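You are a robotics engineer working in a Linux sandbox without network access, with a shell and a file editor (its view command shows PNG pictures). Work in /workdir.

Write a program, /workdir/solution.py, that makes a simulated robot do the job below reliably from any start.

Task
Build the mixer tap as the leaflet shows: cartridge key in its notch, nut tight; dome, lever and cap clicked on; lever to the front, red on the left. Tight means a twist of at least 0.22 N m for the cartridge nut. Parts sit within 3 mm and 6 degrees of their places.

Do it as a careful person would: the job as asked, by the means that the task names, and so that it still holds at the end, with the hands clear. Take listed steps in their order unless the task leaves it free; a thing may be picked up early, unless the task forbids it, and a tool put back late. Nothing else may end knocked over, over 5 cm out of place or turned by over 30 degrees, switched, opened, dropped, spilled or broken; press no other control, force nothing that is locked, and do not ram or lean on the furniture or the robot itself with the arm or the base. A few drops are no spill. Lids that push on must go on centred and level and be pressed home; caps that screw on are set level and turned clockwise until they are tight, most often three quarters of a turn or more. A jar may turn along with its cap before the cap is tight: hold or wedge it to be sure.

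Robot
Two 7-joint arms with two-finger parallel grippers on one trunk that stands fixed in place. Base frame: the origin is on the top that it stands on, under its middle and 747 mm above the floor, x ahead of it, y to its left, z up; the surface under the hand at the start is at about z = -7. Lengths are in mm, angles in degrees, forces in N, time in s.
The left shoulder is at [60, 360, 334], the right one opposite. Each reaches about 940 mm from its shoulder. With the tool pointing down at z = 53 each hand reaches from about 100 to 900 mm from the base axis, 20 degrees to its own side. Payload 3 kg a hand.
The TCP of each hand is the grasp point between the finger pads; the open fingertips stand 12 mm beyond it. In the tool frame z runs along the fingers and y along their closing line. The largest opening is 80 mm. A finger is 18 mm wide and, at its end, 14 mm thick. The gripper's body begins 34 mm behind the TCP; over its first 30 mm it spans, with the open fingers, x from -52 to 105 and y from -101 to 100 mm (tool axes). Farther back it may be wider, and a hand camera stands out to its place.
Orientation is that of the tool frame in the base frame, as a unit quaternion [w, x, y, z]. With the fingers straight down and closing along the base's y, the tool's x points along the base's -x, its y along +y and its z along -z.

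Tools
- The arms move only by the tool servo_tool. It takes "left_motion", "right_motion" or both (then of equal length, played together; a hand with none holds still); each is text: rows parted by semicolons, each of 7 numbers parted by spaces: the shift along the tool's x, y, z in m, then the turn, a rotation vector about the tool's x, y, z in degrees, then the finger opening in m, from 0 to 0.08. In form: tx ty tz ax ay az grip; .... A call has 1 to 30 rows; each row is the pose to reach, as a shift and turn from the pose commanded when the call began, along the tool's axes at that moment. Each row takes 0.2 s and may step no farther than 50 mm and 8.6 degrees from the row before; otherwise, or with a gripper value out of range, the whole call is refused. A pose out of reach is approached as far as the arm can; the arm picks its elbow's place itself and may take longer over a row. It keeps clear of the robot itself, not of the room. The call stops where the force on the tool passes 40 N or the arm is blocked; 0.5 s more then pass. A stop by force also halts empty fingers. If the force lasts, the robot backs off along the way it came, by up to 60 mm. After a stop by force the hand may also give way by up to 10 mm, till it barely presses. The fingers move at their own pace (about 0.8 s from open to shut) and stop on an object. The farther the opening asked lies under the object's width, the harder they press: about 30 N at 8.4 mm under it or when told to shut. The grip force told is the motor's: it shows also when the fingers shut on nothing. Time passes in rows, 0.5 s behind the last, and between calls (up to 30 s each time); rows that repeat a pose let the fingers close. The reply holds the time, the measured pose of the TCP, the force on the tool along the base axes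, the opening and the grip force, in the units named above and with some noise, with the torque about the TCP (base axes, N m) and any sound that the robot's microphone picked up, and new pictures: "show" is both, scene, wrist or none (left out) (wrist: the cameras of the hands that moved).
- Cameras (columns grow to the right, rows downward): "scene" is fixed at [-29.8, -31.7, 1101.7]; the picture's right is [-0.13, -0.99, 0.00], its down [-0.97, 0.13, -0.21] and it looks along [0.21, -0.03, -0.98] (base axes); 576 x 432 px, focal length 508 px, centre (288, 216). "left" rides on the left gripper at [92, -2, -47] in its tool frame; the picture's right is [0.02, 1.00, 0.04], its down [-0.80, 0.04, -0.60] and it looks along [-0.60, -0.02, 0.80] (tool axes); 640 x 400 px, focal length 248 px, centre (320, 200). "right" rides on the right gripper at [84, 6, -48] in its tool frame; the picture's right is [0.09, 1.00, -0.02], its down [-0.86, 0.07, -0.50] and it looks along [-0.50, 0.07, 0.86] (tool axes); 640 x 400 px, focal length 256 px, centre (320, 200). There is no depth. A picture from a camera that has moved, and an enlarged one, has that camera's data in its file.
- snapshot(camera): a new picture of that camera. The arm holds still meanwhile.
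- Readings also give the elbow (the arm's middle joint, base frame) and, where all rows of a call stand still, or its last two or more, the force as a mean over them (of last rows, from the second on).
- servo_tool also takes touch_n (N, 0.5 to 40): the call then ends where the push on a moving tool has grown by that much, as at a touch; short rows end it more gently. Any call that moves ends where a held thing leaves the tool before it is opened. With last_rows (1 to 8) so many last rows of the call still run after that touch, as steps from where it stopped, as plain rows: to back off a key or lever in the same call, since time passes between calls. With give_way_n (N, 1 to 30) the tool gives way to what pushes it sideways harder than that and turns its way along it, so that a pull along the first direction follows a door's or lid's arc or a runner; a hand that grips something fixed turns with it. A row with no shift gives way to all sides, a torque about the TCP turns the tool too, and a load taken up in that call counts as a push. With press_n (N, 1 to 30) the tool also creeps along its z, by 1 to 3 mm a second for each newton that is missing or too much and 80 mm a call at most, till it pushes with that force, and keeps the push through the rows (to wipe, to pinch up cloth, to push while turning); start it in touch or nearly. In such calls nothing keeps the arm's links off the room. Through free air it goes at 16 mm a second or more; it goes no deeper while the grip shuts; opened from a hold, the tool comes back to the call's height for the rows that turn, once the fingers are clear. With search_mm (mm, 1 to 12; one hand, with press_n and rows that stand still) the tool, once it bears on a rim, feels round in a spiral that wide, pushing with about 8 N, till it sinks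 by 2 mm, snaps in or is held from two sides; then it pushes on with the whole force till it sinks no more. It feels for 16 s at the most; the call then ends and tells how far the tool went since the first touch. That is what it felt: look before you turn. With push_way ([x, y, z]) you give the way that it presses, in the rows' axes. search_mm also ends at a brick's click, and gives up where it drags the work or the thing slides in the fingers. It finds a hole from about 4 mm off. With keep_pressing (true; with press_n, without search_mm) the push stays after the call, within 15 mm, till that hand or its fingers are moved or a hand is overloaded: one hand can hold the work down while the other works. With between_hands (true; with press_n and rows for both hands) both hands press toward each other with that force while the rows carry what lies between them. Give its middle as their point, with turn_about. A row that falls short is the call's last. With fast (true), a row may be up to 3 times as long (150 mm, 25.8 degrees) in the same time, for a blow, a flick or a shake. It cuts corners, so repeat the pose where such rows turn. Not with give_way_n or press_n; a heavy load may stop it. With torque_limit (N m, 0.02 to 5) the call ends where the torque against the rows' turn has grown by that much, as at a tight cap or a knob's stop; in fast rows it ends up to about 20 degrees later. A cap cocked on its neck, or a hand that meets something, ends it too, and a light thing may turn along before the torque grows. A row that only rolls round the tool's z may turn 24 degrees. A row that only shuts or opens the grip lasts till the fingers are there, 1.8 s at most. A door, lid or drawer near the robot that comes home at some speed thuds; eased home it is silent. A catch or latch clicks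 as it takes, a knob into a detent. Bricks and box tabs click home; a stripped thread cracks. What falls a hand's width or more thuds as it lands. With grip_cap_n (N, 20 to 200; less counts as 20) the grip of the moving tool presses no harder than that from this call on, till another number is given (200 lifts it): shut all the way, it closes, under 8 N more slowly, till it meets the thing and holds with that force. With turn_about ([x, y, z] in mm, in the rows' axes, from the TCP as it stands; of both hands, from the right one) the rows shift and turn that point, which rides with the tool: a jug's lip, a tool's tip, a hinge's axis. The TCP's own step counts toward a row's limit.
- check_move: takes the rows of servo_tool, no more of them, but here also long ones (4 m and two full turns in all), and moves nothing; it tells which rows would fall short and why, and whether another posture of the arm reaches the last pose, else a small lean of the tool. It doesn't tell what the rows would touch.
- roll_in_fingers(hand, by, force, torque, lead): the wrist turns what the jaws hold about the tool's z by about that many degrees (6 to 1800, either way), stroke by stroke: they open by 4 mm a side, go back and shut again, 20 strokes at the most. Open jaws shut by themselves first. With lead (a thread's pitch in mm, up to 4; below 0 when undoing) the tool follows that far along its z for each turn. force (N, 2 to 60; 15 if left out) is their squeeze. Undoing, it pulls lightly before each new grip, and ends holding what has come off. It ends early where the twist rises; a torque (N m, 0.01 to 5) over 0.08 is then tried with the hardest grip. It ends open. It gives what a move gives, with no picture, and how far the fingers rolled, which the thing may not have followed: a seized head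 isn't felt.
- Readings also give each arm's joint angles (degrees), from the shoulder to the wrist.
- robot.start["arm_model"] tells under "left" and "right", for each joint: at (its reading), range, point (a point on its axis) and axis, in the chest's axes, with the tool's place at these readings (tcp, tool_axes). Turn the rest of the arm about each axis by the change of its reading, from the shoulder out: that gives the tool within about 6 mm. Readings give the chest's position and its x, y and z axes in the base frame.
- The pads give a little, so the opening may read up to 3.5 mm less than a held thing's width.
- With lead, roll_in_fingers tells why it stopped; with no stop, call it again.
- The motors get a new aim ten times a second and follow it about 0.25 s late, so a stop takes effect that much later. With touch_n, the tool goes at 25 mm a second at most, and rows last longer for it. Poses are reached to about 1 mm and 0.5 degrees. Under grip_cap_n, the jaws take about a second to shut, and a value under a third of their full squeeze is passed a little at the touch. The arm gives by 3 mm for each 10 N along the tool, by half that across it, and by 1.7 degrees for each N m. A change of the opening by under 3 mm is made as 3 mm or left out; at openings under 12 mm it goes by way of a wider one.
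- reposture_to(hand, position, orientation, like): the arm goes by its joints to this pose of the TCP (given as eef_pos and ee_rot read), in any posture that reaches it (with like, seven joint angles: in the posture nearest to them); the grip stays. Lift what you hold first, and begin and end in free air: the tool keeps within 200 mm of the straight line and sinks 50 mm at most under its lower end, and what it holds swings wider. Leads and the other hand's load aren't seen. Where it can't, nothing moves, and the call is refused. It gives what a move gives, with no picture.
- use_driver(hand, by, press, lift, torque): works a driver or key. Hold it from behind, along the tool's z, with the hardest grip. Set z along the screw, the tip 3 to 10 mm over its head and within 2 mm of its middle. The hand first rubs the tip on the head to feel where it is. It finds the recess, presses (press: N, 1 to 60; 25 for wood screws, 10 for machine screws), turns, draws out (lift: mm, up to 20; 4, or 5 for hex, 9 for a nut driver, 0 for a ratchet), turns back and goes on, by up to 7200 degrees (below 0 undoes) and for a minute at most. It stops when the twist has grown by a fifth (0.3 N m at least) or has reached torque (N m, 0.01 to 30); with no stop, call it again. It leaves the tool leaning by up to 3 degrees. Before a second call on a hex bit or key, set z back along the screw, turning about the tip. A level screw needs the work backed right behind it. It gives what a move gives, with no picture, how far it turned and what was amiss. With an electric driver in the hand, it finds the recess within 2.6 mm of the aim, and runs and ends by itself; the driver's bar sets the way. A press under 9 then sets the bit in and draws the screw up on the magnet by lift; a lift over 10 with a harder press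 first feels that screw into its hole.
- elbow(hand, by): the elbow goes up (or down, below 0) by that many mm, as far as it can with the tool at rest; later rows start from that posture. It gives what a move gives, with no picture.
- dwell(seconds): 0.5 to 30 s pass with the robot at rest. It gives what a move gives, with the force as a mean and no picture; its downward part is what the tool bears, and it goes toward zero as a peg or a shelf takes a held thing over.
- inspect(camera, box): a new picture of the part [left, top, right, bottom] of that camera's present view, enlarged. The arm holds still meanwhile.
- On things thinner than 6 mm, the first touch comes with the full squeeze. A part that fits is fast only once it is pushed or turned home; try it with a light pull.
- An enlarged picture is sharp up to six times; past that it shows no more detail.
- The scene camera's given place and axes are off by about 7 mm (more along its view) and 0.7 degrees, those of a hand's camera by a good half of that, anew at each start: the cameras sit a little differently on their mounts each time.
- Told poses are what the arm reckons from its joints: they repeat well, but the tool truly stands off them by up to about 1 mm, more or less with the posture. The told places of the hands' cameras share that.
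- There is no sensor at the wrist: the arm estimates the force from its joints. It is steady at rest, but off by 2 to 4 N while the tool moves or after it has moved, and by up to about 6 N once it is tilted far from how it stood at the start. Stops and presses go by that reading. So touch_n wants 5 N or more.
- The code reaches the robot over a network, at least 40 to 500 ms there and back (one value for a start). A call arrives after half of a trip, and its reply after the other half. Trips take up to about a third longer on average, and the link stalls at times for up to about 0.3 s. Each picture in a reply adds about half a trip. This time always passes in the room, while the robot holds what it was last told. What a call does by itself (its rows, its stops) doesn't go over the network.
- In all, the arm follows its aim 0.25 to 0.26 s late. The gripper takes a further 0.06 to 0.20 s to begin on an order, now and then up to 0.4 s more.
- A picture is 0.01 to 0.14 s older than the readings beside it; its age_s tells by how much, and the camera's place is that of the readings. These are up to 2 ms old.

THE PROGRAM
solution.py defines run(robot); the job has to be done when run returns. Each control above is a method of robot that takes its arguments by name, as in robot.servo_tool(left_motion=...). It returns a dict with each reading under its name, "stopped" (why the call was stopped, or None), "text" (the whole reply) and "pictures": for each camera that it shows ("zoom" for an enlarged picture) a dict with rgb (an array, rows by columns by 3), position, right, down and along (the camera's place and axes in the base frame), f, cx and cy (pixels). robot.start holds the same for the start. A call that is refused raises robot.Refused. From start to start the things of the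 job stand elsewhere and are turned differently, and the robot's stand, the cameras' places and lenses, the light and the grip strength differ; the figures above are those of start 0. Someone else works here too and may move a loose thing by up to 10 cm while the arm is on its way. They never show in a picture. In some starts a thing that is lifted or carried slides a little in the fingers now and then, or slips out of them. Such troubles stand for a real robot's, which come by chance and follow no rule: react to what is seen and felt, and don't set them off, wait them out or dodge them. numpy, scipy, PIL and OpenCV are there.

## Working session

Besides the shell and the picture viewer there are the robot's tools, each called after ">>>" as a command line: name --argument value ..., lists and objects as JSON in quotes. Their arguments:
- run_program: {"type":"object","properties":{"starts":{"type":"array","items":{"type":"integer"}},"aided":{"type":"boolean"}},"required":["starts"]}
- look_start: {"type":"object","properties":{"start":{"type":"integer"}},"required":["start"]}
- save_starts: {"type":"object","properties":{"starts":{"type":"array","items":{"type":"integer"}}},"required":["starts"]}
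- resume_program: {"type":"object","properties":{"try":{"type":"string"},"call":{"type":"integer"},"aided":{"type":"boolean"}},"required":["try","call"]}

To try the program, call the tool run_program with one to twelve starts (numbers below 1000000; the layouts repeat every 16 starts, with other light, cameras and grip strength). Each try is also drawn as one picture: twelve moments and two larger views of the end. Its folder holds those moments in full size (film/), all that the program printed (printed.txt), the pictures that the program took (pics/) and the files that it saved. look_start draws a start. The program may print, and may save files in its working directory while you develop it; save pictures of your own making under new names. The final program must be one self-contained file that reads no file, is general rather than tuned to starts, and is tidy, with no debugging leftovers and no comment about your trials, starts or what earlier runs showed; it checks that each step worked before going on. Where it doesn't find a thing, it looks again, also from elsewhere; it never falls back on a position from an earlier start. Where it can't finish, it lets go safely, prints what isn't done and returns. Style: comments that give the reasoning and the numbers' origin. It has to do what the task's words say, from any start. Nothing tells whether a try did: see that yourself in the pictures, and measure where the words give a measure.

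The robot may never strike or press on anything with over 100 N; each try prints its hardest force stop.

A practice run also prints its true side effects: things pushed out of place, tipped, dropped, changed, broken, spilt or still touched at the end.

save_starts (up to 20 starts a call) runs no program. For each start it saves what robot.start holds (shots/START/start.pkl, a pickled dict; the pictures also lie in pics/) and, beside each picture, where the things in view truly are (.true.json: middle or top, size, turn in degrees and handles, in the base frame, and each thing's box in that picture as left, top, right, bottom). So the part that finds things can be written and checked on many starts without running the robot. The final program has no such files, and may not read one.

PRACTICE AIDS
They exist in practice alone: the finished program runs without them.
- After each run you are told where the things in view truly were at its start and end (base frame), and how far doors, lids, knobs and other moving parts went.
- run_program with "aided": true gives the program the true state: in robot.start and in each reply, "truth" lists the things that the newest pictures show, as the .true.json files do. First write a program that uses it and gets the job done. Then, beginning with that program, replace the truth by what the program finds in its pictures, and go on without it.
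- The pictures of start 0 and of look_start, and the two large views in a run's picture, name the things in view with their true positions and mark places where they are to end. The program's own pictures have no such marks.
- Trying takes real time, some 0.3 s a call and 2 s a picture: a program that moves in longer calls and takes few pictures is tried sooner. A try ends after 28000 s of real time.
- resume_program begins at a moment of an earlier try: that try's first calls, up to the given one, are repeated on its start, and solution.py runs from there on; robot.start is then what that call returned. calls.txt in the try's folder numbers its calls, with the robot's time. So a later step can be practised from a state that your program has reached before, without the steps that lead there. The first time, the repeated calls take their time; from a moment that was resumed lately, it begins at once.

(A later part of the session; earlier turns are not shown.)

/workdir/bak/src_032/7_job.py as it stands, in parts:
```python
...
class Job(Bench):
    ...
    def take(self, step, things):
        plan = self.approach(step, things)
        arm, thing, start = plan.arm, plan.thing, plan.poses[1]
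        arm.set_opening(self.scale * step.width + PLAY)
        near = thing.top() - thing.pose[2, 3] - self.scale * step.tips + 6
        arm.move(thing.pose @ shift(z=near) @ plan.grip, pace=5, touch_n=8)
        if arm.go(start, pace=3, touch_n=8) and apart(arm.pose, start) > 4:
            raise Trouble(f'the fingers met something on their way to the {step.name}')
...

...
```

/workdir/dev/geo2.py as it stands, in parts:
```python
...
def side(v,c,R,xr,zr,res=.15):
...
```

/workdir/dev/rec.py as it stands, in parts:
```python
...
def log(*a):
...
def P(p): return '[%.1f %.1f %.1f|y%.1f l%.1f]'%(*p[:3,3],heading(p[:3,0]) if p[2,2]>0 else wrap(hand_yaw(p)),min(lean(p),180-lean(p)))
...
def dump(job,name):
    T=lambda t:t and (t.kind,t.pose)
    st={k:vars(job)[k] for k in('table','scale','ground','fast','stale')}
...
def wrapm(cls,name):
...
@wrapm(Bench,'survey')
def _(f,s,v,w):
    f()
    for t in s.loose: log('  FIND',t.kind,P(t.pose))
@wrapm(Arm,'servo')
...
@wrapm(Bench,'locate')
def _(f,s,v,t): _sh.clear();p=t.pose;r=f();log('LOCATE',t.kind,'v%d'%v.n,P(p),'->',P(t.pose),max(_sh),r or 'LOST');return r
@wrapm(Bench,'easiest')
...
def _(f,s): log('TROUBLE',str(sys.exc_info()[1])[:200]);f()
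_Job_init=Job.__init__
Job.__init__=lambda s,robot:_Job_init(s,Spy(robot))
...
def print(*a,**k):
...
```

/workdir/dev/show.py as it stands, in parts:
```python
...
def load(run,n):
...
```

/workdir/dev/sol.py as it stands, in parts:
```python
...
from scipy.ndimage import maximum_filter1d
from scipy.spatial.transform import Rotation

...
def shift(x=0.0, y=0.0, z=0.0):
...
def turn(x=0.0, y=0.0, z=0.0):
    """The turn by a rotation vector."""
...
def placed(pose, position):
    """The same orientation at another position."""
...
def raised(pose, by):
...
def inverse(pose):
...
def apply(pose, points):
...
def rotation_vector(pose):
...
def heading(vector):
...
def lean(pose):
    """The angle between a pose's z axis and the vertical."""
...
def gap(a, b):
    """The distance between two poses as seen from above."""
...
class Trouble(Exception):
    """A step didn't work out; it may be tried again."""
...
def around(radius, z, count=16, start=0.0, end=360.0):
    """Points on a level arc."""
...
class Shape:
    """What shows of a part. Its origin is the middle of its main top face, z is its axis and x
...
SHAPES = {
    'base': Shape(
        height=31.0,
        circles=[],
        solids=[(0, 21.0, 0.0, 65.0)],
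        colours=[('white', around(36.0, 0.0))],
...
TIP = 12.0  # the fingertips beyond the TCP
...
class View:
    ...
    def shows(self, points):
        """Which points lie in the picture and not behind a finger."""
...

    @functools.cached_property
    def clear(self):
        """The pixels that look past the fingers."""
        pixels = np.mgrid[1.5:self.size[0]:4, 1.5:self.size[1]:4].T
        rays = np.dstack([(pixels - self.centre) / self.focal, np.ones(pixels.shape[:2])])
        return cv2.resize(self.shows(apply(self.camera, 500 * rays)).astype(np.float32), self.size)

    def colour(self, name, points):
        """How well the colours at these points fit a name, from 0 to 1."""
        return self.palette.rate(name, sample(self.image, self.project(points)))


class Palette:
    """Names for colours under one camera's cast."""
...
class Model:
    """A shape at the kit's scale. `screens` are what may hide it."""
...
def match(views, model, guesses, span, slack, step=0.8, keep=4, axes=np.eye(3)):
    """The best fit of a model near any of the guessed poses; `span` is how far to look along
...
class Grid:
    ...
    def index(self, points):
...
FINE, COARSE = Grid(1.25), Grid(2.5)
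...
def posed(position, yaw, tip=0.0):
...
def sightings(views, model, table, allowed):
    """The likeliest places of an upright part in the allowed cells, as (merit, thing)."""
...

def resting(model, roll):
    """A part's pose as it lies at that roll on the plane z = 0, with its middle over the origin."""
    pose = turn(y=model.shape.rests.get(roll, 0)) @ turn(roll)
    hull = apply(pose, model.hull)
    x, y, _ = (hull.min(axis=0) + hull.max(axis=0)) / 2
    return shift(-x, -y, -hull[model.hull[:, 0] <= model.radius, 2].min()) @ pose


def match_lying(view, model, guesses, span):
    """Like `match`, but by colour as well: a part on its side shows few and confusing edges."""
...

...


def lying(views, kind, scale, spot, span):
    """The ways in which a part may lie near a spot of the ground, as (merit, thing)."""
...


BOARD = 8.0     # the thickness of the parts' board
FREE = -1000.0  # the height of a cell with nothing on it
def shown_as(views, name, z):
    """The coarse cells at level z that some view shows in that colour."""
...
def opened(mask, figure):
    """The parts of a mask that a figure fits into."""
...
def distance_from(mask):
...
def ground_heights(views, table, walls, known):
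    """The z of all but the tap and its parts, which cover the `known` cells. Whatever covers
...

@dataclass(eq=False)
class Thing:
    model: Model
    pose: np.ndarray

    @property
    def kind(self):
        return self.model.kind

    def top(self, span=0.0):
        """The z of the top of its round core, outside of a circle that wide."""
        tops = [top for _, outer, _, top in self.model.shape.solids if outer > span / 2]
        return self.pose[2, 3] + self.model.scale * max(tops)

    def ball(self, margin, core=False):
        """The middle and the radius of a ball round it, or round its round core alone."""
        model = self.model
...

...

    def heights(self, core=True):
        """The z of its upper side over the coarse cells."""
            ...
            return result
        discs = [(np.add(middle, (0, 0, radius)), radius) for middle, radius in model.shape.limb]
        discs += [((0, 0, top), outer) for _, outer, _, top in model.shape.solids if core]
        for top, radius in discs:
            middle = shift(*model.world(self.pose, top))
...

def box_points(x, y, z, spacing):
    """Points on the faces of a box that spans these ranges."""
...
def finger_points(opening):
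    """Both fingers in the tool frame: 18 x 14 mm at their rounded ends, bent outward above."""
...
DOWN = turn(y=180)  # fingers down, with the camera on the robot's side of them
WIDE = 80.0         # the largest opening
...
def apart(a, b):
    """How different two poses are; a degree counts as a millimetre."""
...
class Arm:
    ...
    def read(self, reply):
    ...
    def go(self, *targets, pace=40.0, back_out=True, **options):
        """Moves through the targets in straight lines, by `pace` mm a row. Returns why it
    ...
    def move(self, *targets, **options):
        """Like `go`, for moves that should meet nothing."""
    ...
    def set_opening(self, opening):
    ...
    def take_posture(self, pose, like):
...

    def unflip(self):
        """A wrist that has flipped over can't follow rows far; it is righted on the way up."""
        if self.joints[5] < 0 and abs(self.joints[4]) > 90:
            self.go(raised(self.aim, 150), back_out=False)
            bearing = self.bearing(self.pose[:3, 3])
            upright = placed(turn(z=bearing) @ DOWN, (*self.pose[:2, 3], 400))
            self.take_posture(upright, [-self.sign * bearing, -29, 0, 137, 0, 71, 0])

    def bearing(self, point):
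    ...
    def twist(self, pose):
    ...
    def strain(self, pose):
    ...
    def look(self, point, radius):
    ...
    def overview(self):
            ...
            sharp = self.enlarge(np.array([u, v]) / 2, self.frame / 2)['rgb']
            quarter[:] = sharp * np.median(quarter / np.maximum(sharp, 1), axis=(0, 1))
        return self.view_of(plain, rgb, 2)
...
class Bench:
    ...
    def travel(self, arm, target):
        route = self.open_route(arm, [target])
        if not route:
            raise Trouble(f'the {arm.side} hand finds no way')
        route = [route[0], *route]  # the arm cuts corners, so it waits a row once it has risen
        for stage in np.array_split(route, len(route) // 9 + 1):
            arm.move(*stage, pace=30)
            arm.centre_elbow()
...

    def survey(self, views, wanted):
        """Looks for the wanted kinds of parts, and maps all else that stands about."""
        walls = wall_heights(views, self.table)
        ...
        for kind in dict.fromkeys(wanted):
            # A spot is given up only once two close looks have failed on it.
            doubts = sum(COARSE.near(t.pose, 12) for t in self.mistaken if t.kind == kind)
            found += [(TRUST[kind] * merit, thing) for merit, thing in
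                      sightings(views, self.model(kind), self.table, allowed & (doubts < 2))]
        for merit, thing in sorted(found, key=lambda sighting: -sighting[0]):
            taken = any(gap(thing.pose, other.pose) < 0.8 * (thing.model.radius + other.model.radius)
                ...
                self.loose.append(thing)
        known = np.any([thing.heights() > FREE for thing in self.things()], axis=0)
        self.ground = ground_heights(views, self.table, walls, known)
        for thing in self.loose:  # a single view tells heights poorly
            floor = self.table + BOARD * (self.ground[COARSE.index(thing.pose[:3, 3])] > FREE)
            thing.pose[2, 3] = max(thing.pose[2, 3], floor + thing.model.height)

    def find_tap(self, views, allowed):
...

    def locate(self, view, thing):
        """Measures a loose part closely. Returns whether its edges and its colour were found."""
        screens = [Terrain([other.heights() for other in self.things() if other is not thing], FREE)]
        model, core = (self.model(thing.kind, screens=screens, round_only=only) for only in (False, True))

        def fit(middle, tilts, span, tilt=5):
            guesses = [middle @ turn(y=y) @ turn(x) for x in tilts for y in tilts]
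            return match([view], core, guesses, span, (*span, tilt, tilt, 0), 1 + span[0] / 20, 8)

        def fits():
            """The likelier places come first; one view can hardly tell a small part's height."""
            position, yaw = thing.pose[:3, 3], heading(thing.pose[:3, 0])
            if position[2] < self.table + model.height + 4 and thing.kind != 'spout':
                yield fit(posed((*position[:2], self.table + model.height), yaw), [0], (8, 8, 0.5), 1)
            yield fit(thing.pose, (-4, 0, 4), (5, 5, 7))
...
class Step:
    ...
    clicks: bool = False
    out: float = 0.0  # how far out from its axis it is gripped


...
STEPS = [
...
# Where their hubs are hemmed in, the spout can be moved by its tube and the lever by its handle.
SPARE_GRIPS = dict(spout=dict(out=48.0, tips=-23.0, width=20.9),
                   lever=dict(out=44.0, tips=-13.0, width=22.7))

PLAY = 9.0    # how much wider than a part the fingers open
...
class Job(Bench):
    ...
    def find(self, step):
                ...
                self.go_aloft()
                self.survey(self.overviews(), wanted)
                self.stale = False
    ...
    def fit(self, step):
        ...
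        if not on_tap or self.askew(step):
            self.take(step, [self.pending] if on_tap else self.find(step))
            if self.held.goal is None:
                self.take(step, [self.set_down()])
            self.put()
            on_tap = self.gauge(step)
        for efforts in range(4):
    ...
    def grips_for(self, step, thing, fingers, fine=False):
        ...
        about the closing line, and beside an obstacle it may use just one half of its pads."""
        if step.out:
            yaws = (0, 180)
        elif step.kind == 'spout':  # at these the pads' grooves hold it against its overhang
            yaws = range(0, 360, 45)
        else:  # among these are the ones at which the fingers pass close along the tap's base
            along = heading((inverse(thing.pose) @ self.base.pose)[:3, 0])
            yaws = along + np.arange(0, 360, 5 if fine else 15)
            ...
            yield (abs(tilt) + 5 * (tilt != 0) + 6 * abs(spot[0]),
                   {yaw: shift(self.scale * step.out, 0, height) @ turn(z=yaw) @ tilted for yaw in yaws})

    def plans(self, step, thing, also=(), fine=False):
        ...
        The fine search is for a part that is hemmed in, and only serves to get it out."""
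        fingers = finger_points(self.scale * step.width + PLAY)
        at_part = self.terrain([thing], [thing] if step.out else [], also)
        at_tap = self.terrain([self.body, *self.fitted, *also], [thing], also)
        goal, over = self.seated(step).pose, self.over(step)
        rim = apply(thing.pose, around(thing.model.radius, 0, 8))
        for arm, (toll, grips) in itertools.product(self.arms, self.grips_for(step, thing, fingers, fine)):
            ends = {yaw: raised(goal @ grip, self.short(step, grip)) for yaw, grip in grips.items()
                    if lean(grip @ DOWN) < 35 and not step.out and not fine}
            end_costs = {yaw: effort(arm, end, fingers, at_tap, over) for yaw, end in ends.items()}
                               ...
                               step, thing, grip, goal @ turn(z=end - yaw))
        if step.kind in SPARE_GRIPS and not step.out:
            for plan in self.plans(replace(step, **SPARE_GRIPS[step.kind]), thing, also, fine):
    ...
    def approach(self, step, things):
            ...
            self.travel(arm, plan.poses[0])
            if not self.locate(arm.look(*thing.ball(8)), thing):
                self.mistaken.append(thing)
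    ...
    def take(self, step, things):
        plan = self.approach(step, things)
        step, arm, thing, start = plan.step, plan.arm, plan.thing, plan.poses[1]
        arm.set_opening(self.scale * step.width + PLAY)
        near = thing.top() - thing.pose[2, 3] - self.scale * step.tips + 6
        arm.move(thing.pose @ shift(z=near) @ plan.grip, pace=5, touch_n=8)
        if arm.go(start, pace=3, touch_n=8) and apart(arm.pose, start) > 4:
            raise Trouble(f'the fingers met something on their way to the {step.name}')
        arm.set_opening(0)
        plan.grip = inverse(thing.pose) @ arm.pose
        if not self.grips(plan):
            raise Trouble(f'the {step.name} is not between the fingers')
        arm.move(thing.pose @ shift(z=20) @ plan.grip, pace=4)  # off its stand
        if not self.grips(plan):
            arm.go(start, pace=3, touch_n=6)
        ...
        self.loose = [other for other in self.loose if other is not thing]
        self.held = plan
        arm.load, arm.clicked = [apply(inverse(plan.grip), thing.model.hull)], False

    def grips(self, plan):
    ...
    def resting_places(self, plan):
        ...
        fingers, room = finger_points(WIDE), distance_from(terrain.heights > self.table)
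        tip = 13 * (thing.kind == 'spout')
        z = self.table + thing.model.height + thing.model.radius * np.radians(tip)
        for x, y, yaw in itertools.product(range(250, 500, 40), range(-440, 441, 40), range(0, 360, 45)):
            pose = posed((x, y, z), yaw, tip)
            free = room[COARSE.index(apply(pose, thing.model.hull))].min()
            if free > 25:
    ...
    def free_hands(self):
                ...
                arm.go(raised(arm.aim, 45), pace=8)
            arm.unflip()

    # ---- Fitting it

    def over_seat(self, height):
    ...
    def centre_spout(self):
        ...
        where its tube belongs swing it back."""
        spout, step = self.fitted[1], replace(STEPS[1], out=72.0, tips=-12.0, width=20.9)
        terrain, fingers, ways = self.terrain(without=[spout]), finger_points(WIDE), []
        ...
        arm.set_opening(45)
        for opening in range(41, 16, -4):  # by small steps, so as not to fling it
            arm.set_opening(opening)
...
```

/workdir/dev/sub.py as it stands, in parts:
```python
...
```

```bash
cd /workdir; dev/py - <<'E'
from sub import sub
sub('1',"from scipy.spatial.transform","from scipy.spatial import cKDTree\nfrom scipy.spatial.transform")
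sub('5',"""np.median(quarter / np.maximum(sharp, 1), axis=(0, 1))""","""np.median(quarter[..., 1] / np.maximum(sharp[..., 1], 1))""")
sub('5','''    def unflip(self):
        """A wrist that has flipped over can't follow rows far; it is righted on the way up."""
        if self.joints[5] < 0 and abs(self.joints[4]) > 90:
            self.go(raised(self.aim, 150), back_out=False)
            bearing = self.bearing(self.pose[:3, 3])
            upright = placed(turn(z=bearing) @ DOWN, (*self.pose[:2, 3], 400))
            self.take_posture(upright, [-self.sign * bearing, -29, 0, 137, 0, 71, 0])
''','''    @property
    def flipped(self):
        return self.joints[5] < 0 and abs(self.joints[4]) > 90

    def untangle(self):
        """A cramped arm or a flipped wrist can't follow rows far; it is sorted out higher up."""
        self.go(raised(self.aim, 150), back_out=False)
        foot, bearing = shift(*self.shoulder[:2]), self.bearing(self.pose[:3, 3])
        upright = foot @ turn(z=bearing) @ shift(np.clip(gap(foot, self.pose), 250, 450), 0, 400)
        self.take_posture(upright @ DOWN, [-self.sign * bearing, -29, 0, 137, 0, 71, 0])
''')
sub('7',"""            arm.unflip()
""","""            if arm.flipped:
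                arm.untangle()
""")
sub('6',"""        route = self.open_route(arm, [target])
        if not route:
            raise""","""        route = self.open_route(arm, [target])
        if not route:
            arm.untangle()
            route = self.open_route(arm, [target])
        if not route:
            raise""")

# things
sub('4',"""    pose: np.ndarray

    @property
    def kind(self):""","""    pose: np.ndarray
    roll: int = 0          # 0 if it is upright, else how it has fallen over (see Shape.rests)
    suspect: bool = False  # whether a close look has to settle that

    @property
    def kind(self):""")
sub('4',"""        tops = [top for""","""        if self.roll:
            return apply(self.pose, self.model.hull)[:, 2].max()
        tops = [top for""")
sub('4',"""        discs = [(np.add(middle, (0, 0, radius)), radius) for middle, radius in model.shape.limb]
        discs += [((0, 0, top), outer) for _, outer, _, top in model.shape.solids if core]
""","""        up = turn(self.roll)[2, :3]
        discs = [(middle + radius * up, radius) for middle, radius in model.shape.limb
                 if not model.round_only]
        discs += [((0, outer * up[1], z), outer) for _, outer, *ends in model.shape.solids
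                  for z in (ends if self.roll else ends[1:]) if core]
""")
s=open('src/4_survey.py').read();a=s.index('def lying(');b=s.index('BOARD = 8.0')
open('src/4_survey.py','w').write(s[:a]+'''def lying(views, kind, scale, spots, span):
    """The ways in which a part may lie near spots of the ground, as (merit, thing)."""
    for roll in SHAPES[kind].rests:
        model = Model(kind, scale, fallen=roll != 0)
        yaws = range(0, 360, 3 if model.shape.limb or roll == 90 else 15)
        guesses = [posed(spot, yaw) @ resting(model, roll) for spot in spots for yaw in yaws]
        poses, merits = zip(*(match_lying(view, model, guesses, span) for view in views))
        yield (float(max(merits) + np.mean(merits)) / 2,
               Thing(model, poses[np.argmax(merits)], roll, suspect=True))


'''+s[b:])
s=open('src/4_survey.py').read();a=s.index('def resting(');b=s.index('def match_lying')
open('src/4_survey.py','w').write(s[:a]+'''def resting(model, roll):
    """A part's pose as it lies at that roll on the plane z = 0, with its core over the origin."""
    pose = turn(y=model.shape.rests.get(roll, 0)) @ turn(roll) @ shift(z=model.height / 2)
    return raised(pose, -apply(pose, model.rims)[:, 2].min())


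'''+s[b:])
sub('3','''    @functools.cached_property
    def hull(self):
        """Points all round its outside, in its own frame."""
        rims = [around(outer, z) for _, outer, *ends in self.shape.solids for z in ends]
        balls = [middle + radius * np.r_[around(1, 0, 8), np.eye(3), -np.eye(3)]
                 for middle, radius in self.shape.limb]
        return self.scale * np.vstack(rims + balls)
''','''    @functools.cached_property
    def rims(self):
        """Points round its core, in its own frame."""
        return self.scale * np.vstack([around(outer, z) for _, outer, *ends in self.shape.solids
                                       for z in ends])

    @functools.cached_property
    def hull(self):
        """Points round its core, and then round its limb."""
        ball = np.r_[around(1, 0, 4), np.eye(3), -np.eye(3)]
        return np.vstack([self.rims] + [self.scale * (middle + radius * ball)
                                        for middle, radius in self.shape.limb])
''')
sub('4','''@dataclass(eq=False)
class Thing:''','''def stray_spots(views, model, table, allowed):
    """Where something small covers the top or the board in the allowed cells."""
    covered = ~shown_as(views, 'green', table)
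    if model.kind != 'nut':  # brass has the colour of wood
        covered &= ~shown_as(views, 'warm', table + BOARD)
    small = covered & allowed & (distance_from(opened(covered, COARSE.disc(35))) > 8)
    disc = COARSE.disc(model.radius)
    filled = cv2.filter2D(opened(small, COARSE.disc(3)).astype(np.float32), -1, disc / disc.sum())
    for _ in range(4):
        row, column = np.unravel_index(filled.argmax(), filled.shape)
        if filled[row, column] > 0.15:
            yield np.r_[COARSE.xy[row, column], table]
        cv2.circle(filled, (int(column), int(row)), int(70 / COARSE.cell), 0, -1)


@dataclass(eq=False)
class Thing:''')

# bench
sub('6','''    def survey(self, views, wanted):
        """Looks for the wanted kinds of parts, and maps all else that stands about."""''','''    def survey(self, views, wanted, astray=None):
        """Looks for the wanted kinds of parts, and maps all else that stands about. The kind
        that has gone astray is also looked for upside down and on its side."""''')
sub('6','''            # A spot is given up only once two close looks have failed on it.
            doubts = sum(COARSE.near(t.pose, 12) for t in self.mistaken if t.kind == kind)
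            found += [(TRUST[kind] * merit, thing) for merit, thing in
                      sightings(views, self.model(kind), self.table, allowed & (doubts < 2))]
''','''            found += [(TRUST[kind] * merit, thing) for merit, thing in
                      sightings(views, self.model(kind), self.table, allowed & self.untried(kind))]
''')
sub('6','''        known = np.any([thing.heights() > FREE for thing in self.things()], axis=0)
        self.ground = ground_heights(views, self.table, walls, known)
        for thing in self.loose:  # a single view tells heights poorly
            floor = self.table + BOARD * (self.ground[COARSE.index(thing.pose[:3, 3])] > FREE)
            thing.pose[2, 3] = max(thing.pose[2, 3], floor + thing.model.height)
''','''        if astray and SHAPES[astray].rests:
            self.seek(views, astray, allowed & self.untried(astray))
        self.ground = ground_heights(views, self.table, walls, under(self.things()))
        for thing in self.loose:  # a single view tells heights poorly
            floor = self.table + BOARD * (self.ground[COARSE.index(thing.pose[:3, 3])] > FREE)
            thing.pose[2, 3] = max(thing.pose[2, 3], floor + thing.model.height * (not thing.roll))

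    def untried(self, kind):
        """A spot is given up only once two close looks have failed on it."""
        return sum(COARSE.near(thing.core, 16) for thing in self.mistaken if thing.kind == kind) < 2

    def seek(self, views, kind, allowed):
        """Weighs a part's upright sighting against whatever else lies about unexplained."""
        def best(spot):
            seeing = [view for view in views if view.shows(spot)] or views
            return max(lying(seeing, kind, self.scale, [spot], 16), key=lambda fit: fit[0])

        sighted = [thing for thing in self.loose if thing.kind == kind]
        self.loose = [thing for thing in self.loose if thing.kind != kind]
        allowed = allowed & (distance_from(under(self.things())) > 5)
        found = [best(spot) for spot in stray_spots(views, self.model(kind), self.table, allowed)]
        for thing in sighted:  # it may lean on something, so it needn't fit well
            thing.suspect = True
            found.append((max(best(np.r_[thing.core[:2, 3], self.table])[0] + 0.05, LYING), thing))
        merit, thing = max(found, key=lambda fit: fit[0], default=(0, None))
        self.loose += [thing] * (merit >= LYING)
''')
sub('4','''def box_points(''','''def under(things):
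    """The coarse cells that these things cover."""
    return np.any([thing.heights() > FREE for thing in things], axis=0)


def box_points(''')
sub('4','''    def top(self, span=0.0):''','''    @property
    def core(self):
        """The pose of the middle of its round core."""
        return self.pose @ shift(z=-self.model.height / 2)

    def top(self, span=0.0):''')
sub('4','''def resting(model''','''LYING = 0.28  # the merit from which a part counts as found lying somewhere


def resting(model''')
sub('6','''    def locate(self, view, thing):
        """Measures a loose part closely. Returns whether its edges and its colour were found."""
''','''    def locate(self, view, thing):
        """Measures a loose part closely. Returns whether it was found."""
        if thing.suspect:
            spots = [(*thing.core[:2, 3], self.table + z) for z in (0, BOARD)]
            merit, found = max(lying([view], thing.kind, self.scale, spots, 14),
                               key=lambda fit: fit[0])
            if merit > LYING and (found.roll or thing.roll):
                thing.model, thing.pose, thing.roll = found.model, found.pose, found.roll
            if thing.roll:
                return merit > LYING
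        return self.locate_upright(view, thing)

    def locate_upright(self, view, thing):
''')

# job
sub('7','''    out: float = 0.0  # how far out from its axis it is gripped
''','''    frame: np.ndarray = None  # for a grip other than the usual: what stands in for the origin

    @property
    def by_limb(self):
        return self.frame is not None and self.frame[0, 3] > 0
''')
sub('7','''SPARE_GRIPS = dict(spout=dict(out=48.0, tips=-23.0, width=20.9),
                   lever=dict(out=44.0, tips=-13.0, width=22.7))
''','''SPARE_GRIPS = dict(spout=dict(frame=shift(48), tips=-23.0, width=20.9),
                   lever=dict(frame=shift(44), tips=-13.0, width=22.7))
# Grips on parts that lie on their side or upside down. They leave room for the other hand.
SIDE_GRIPS = dict(
    spout=dict(frame=shift(80, 0, 3) @ turn(y=-24) @ turn(90), tips=-12.0, width=20.9),
    cartridge=dict(frame=shift(z=-22) @ turn(y=90) @ turn(90), tips=-12.0, width=34.6),
    lever=dict(frame=shift(62, 0, -0.7) @ turn(y=-10) @ turn(90), tips=-9.5, width=6.4),
    cap=dict(frame=shift(z=-17) @ turn(y=90) @ turn(90)))
FOOT_GRIPS = {kind: dict(frame=shift(z=-shape.height)) for kind, shape in SHAPES.items()}
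FOOT_GRIPS['cap']['tips'] = -5.5
MEETING = (380, 0, 330)  # where a part changes hands: over the tap and short of the leaflet
''')
sub('7',"self.survey(self.overviews(), wanted)","self.survey(self.overviews(), wanted, step.kind)")
sub('7','''            self.take(step, [self.pending] if on_tap else self.find(step))
            if self.held.goal is None:
                self.take(step, [self.set_down()])
''','''            self.take(step, [self.pending] if on_tap else self.find(step))
            for _ in range(2):
                if self.held.goal is None:
                    self.take(step, [self.set_down()])
''')
sub('7','''        if step.out:
            yaws = (0, 180)
''','''        frame = np.eye(4) if step.frame is None else placed(step.frame, self.scale * step.frame[:3, 3])
        if lean(thing.pose @ frame) > 90:
            frame = frame @ turn(180)
        if step.by_limb or abs(thing.roll) == 90:
            yaws = (0, 180)
''')
sub('7',"along = heading((inverse(thing.pose) @ self.base.pose)[:3, 0])","along = heading((inverse(thing.pose @ frame) @ self.base.pose)[:3, 0])")
sub('7',"{yaw: shift(self.scale * step.out, 0, height) @ turn(z=yaw) @ tilted for yaw in yaws})","{yaw: frame @ shift(z=height) @ turn(z=yaw) @ tilted for yaw in yaws})")
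sub('7','''        fingers = finger_points(self.scale * step.width + PLAY)
        at_part = self.terrain([thing], [thing] if step.out else [], also)
''','''        if thing.roll:
            step = replace(step, **(FOOT_GRIPS if thing.roll == 180 else SIDE_GRIPS)[step.kind])
        fingers, usual = finger_points(self.scale * step.width + PLAY), step.frame is None
        core = replace(thing, model=self.model(step.kind, round_only=True))
        at_part = (self.terrain([], [thing], [core, *also]) if step.by_limb
                   else self.terrain([thing], [], also))
''')
sub('7',"rim = apply(thing.pose, around(thing.model.radius, 0, 8))","rim = apply(shift(*thing.core[:2, 3]), around(thing.model.radius, thing.top(step.width), 8))")
sub('7',"< 35 and not step.out and not fine}","< 35 and usual and not fine}")
sub('7',"if step.kind in SPARE_GRIPS and not step.out:","if step.kind in SPARE_GRIPS and usual:")
sub('7',"self.locate(arm.look(*thing.ball(8)), thing)","self.locate(arm.look(*thing.ball(20 if thing.suspect else 8)), thing)")
sub('7','''        step, arm, thing, start = plan.step, plan.arm, plan.thing, plan.poses[1]
        arm.set_opening(self.scale * step.width + PLAY)
        near = thing.top() - thing.pose[2, 3] - self.scale * step.tips + 6
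        arm.move(thing.pose @ shift(z=near) @ plan.grip, pace=5, touch_n=8)
        if arm.go(start, pace=3, touch_n=8) and apart(arm.pose, start) > 4:
            raise Trouble(f'the fingers met something on their way to the {step.name}')
        arm.set_opening(0)
        plan.grip = inverse(thing.pose) @ arm.pose
        if not self.grips(plan):
            raise Trouble(f'the {step.name} is not between the fingers')
        arm.move(thing.pose @ shift(z=20) @ plan.grip, pace=4)  # off its stand
''','''        arm, thing, start = plan.arm, plan.thing, plan.poses[1]
        up = (np.eye(4) if thing.roll else thing.pose)[:3, 2]
        self.close_in(plan, min(thing.top() + TIP + 7 - start[2, 3], HOVER - 5) * up)
        arm.move(shift(*20 * up) @ arm.pose, pace=4)  # off its stand
''')
sub('7','''        self.held = plan
        arm.load, arm.clicked = [apply(inverse(plan.grip), thing.model.hull)], False
''','''        self.hold(plan)
        if thing.roll:
            self.hand_over(step)

    def close_in(self, plan, offset):
        """Feels its way to the planned grip from that far off it, and shuts the fingers."""
        step, arm, pose = plan.step, plan.arm, plan.thing.pose @ plan.grip
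        arm.set_opening(self.scale * step.width + PLAY)
        arm.move(shift(*offset) @ pose, pace=5, touch_n=8)
        if arm.go(pose, pace=3, touch_n=8) and apart(arm.pose, pose) > 4:
            raise Trouble(f'the fingers met something on their way to the {step.name}')
        arm.set_opening(0)
        plan.grip = inverse(plan.thing.pose) @ arm.pose
        if not self.grips(plan):
            raise Trouble(f'the {step.name} is not between the fingers')

    def hold(self, plan):
        self.held = plan
        plan.arm.load, plan.arm.clicked = [apply(inverse(plan.grip), plan.thing.model.hull)], False
''')
sub('7','''        tip = 13 * (thing.kind == 'spout')
        z = self.table + thing.model.height + thing.model.radius * np.radians(tip)
''','')
sub('7',"            pose = posed((x, y, z), yaw, tip)\n","            pose = posed((x, y, self.table), yaw) @ resting(thing.model, thing.roll)\n")
sub('7','''    # ---- Fitting it
''','''    # ---- Turning a fallen part the right way up

    def hand_over(self, step):
        """Holds a part that had fallen over with its top toward the other hand, which takes it."""
        given, giver = self.held, self.held.arm
        taker = next(arm for arm in self.arms if arm is not giver)

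        def cost(pose):  # leaning inward by a right angle takes some 80 degrees off the twist
            hand = pose @ given.grip
            return (100 * giver.sign * pose[1, 2] + 40 * giver.strain(hand) ** 4
                    + abs(giver.twist(hand) - 40) * (given.thing.roll == 180))

        lifted = min((placed(turn(z=yaw) @ given.thing.pose, MEETING) for yaw in range(0, 360, 5)),
                     key=cost)
        shown = placed(turn(-90 * giver.sign * (given.thing.roll == 180)) @ lifted, MEETING)
        facing = posed(MEETING, heading(shown[:3, 2]) - 90 * taker.sign)
        homes = {taker: facing @ shift(y=260 * taker.sign) @ DOWN, giver: lifted @ given.grip}
        for arm in (giver, taker):
            self.travel(arm, homes[arm])
        try:
            giver.move(shown @ given.grip)
            taker.opening = WIDE
            taker.move(facing @ turn(-90 * taker.sign) @ shift(z=140) @ DOWN, pace=10)
            self.take_over(step, taker)
        finally:
            empty = giver if self.held.arm is taker else taker
            empty.set_opening(empty.opening or empty.width + PLAY)
            for arm in (empty, self.held.arm):
                arm.go(arm.aim @ shift(z=-70 if arm is giver else gap(arm.aim, shown) - 200), pace=10)
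            for arm, home in homes.items():
                arm.go(home, pace=15)

    def take_over(self, step, arm):
        """Takes the part that the other hand holds out."""
        def measure(pivots, margin):
            view = arm.look(*thing.ball(margin, core=True))
            guesses = [giver.pose @ turn(y=pivot) @ inverse(given.grip) for pivot in pivots]
            thing.pose, share = match([view], thing.model, guesses, (7, 7, 7), [5] * 6, 1.4, 8)
            if share < 0.4:  # the other hand's fingers hide some of it
                raise Trouble(f'the {step.name} does not show in the {giver.side} hand')
            given.grip = inverse(thing.pose) @ giver.pose

        def room(points, grip):
            way_in = np.vstack([apply(raised(grip, z), points) for z in range(0, 121, 15)])
            return min(in_the_way.query(way_in, distance_upper_bound=25)[0].min(), 25)

        given, giver = self.held, self.held.arm
        thing = Thing(self.model(step.kind), giver.pose @ inverse(given.grip), suspect=True)
        measure(range(-60, 61, 4), 40)
        theirs = np.vstack([giver.hand, finger_points(giver.width), finger_points(giver.width + PLAY)])
        in_the_way = cKDTree(np.vstack([apply(given.grip @ shift(z=-z), theirs) for z in (0, 30, 60)]
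                                       + [thing.model.hull[len(thing.model.rims):]]))
        fingers, plans = finger_points(self.scale * step.width + PLAY), []
        for toll, grips in self.grips_for(step, thing, fingers):
            for grip in grips.values():
                roll = abs(rotation_vector(inverse(arm.aim) @ thing.pose @ grip)[2])
                if toll < 24 and roll < 135 and (clear := room(arm.hand, grip)) > 10:
                    cost = toll + 0.05 * roll - clear - 3 * min(room(fingers, grip), 8)
                    plans.append(Plan(cost, arm, [], step, thing, grip, None))
        if not plans:
            raise Trouble(f'the hands have no room to pass the {step.name} on')
        plan = min(plans, key=lambda plan: plan.cost)
        arm.move(thing.pose @ shift(z=140) @ plan.grip, pace=10)
        arm.move(thing.pose @ shift(z=HOVER) @ plan.grip, pace=5, touch_n=8)
        measure([0], 12)
        self.close_in(plan, 40 * thing.pose[:3, 2])
        giver.load = []
        self.hold(plan)

    # ---- Fitting it
''')
sub('7',"replace(STEPS[1], out=72.0, tips=-12.0, width=20.9)","replace(STEPS[1], frame=shift(72), tips=-12.0, width=20.9)")
sub('7',"for opening in range(41, 16, -4):","for opening in range(41, 12, -4):")
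sub('dev/rec.py',"T=lambda t:t and (t.kind,t.pose)","T=lambda t:t and (t.kind,t.pose,t.roll)")
sub('dev/rec.py',"log('  FIND',t.kind,P(t.pose))","log('  FIND',t.kind,P(t.pose),t.roll or '')")
sub('dev/rec.py',"def _(f,s,v,w):","def _(f,s,v,w,a=None):")
sub('dev/rec.py',"max(_sh),r or 'LOST')","max(_sh,default=0),r or 'LOST')")
sub('dev/rec.py',"_Job_init=Job.__init__","""_lying=lying
def lying(views,kind,scale,spots,span):
    r=list(_lying(views,kind,scale,spots,span));log('LYING',kind,[v.n for v in views],np.round(spots[0][:2]),{t.roll:round(m,2) for m,t in r});return r
@wrapm(Job,'close_in')
def _(f,s,p,o):
    if s.held: log('OVER',p.arm.side,round(p.cost),'rel',P(p.grip),'giver',P(s.held.grip),_sh[-2:])
    f()
_Job_init=Job.__init__""")
E
python3 dev/build.py; cat > dev/t_seek.py <<'E'
from st import *
import sol,time
_l=sol.lying
def ly(views,kind,scale,spots,span):
    r=list(_l(views,kind,scale,spots,span));print('   ',np.round(spots[0][:2]),len(views),[round(m,2) for m,t in r]);return r
sol.lying=ly
for run,k,ns,kind in [('043_start160',7,(45,46),'lever'),('043_start171',7,(59,60),'lever'),('041_start144',1,(28,29),'spout'),('044_start20','o',(22,23),'spout'),('044_start20','o',(22,23),'nut'),('044_start23','o',(22,23),'spout'),('044_start23','o',(22,23),'nut'),('044_start20','o',(22,23),'cap'),('044_start23','o',(22,23),'cartridge')]:
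    job=state(run,k);V=[load(run,n) for n in ns];t=time.time()
    for v in V: v.palette=Palette(v)
    job.survey(V,[s.kind for s in job.to_do],kind);print(run,kind,[(t.core[:3,3].round(),t.roll) for t in job.loose if t.kind==kind],'%.0fs'%(time.time()-t))
E
dev/py dev/t_seek.py
```

```text
    [508. 280.] 2 [0.21, 0.29, 0.34, 0.27]
    [595. 278.] 2 [0.0, 0.17, 0.0, 0.11]
    [ 582. -800.] 2 [0.0, 0.0, 0.0, 0.0]
    [ 408. -475.] 1 [0.24, 0.23, 0.18, 0.77]
    [ 151. -149.] 2 [0.1, 0.17, 0.19, 0.12]
043_start160 lever [(array([ 402., -467.,    8.]), 180)] 18s
    [-160. -198.] 2 [0.0, 0.0, 0.0, 0.0]
    [-160. -125.] 2 [0.0, 0.01, 0.01, 0.01]
    [-160.  -52.] 2 [0.01, 0.01, 0.0, 0.01]
    [-158. -268.] 2 [0.0, 0.0, 0.0, 0.0]
    [220. -28.] 2 [0.29, 0.29, 0.2, 0.69]
043_start171 lever [(array([220., -28.,  18.]), 0)] 17s
    [-160. -262.] 2 [0.13, 0.15, 0.12, 0.16]
    [-160. -190.] 2 [0.11, 0.13, 0.13, 0.14]
    [-160. -118.] 2 [0.17, 0.23, 0.33, 0.14]
    [ 125. -800.] 2 [0.0, 0.0, 0.0, 0.0]
    [183. -75.] 2 [0.54, 0.1, 0.15, 0.72]
041_start144 spout [(array([183., -75.,  11.]), 0)] 31s
    [ 125. -665.] 1 [0.1, 0.14, 0.13, 0.12]
    [ -38. -798.] 1 [0.16, 0.12, 0.12, 0.13]
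    [-12. 798.] 1 [0.16, 0.63, 0.3, 0.15]
    [ -10. -732.] 1 [0.2, 0.17, 0.15, 0.13]
044_start20 spout [(array([-25., 776.,  23.]), 90)] 21s
    [220. -48.] 2 [0.57, 0.84]
    [ 730. -340.] 2 [0.01, 0.0]
    [ 450. -462.] 1 [0.1, 0.12]
    [ 518. -485.] 1 [0.07, 0.08]
    [220. -51.] 2 [0.57, 0.85]
044_start20 nut [(array([220., -51.,   9.]), 0)] 15s
    [ 290. -648.] 1 [0.14, 0.39, 0.23, 0.12]
    [370. 742.] 1 [0.12, 0.31, 0.3, 0.12]
    [ 338. -762.] 1 [0.09, 0.11, 0.14, 0.14]
    [242. 695.] 1 [0.2, 0.22, 0.4, 0.15]
    [348. 367.] 2 [0.22, 0.25, 0.22, 0.16]
044_start23 spout [(array([260., 695.,  18.]), -90)] 25s
    [ 738. -318.] 1 [0.03, 0.03]
    [ 255. -198.] 2 [0.55, 0.8]
    [ 178. -142.] 2 [0.16, 0.22]
    [ 578. -282.] 1 [0.17, 0.17]
    [ 256. -199.] 2 [0.74, 0.78]
044_start23 nut [(array([ 256., -199.,    4.]), 0)] 16s
    [ -65. -730.] 1 [0.02, 0.04, 0.02]
    [ -55. -800.] 1 [0.06, 0.19, 0.15]
    [-30. 790.] 1 [0.26, 0.74, 0.14]
    [ -25. -672.] 1 [0.2, 0.32, 0.28]
    [ 402. -132.] 2 [0.67, 0.44, 0.73]
044_start20 cap [(array([ 402., -132.,    7.]), 0)] 16s
    [ 282. -640.] 1 [0.19, 0.23]
    [ 332. -770.] 1 [0.04, 0.09]
    [365. 735.] 1 [0.08, 0.23]
    [242. 692.] 1 [0.22, 0.29]
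    [ 268. -343.] 2 [0.64, 0.12]
044_start23 cartridge [(array([ 268., -343.,   20.]), 0)] 18s
```

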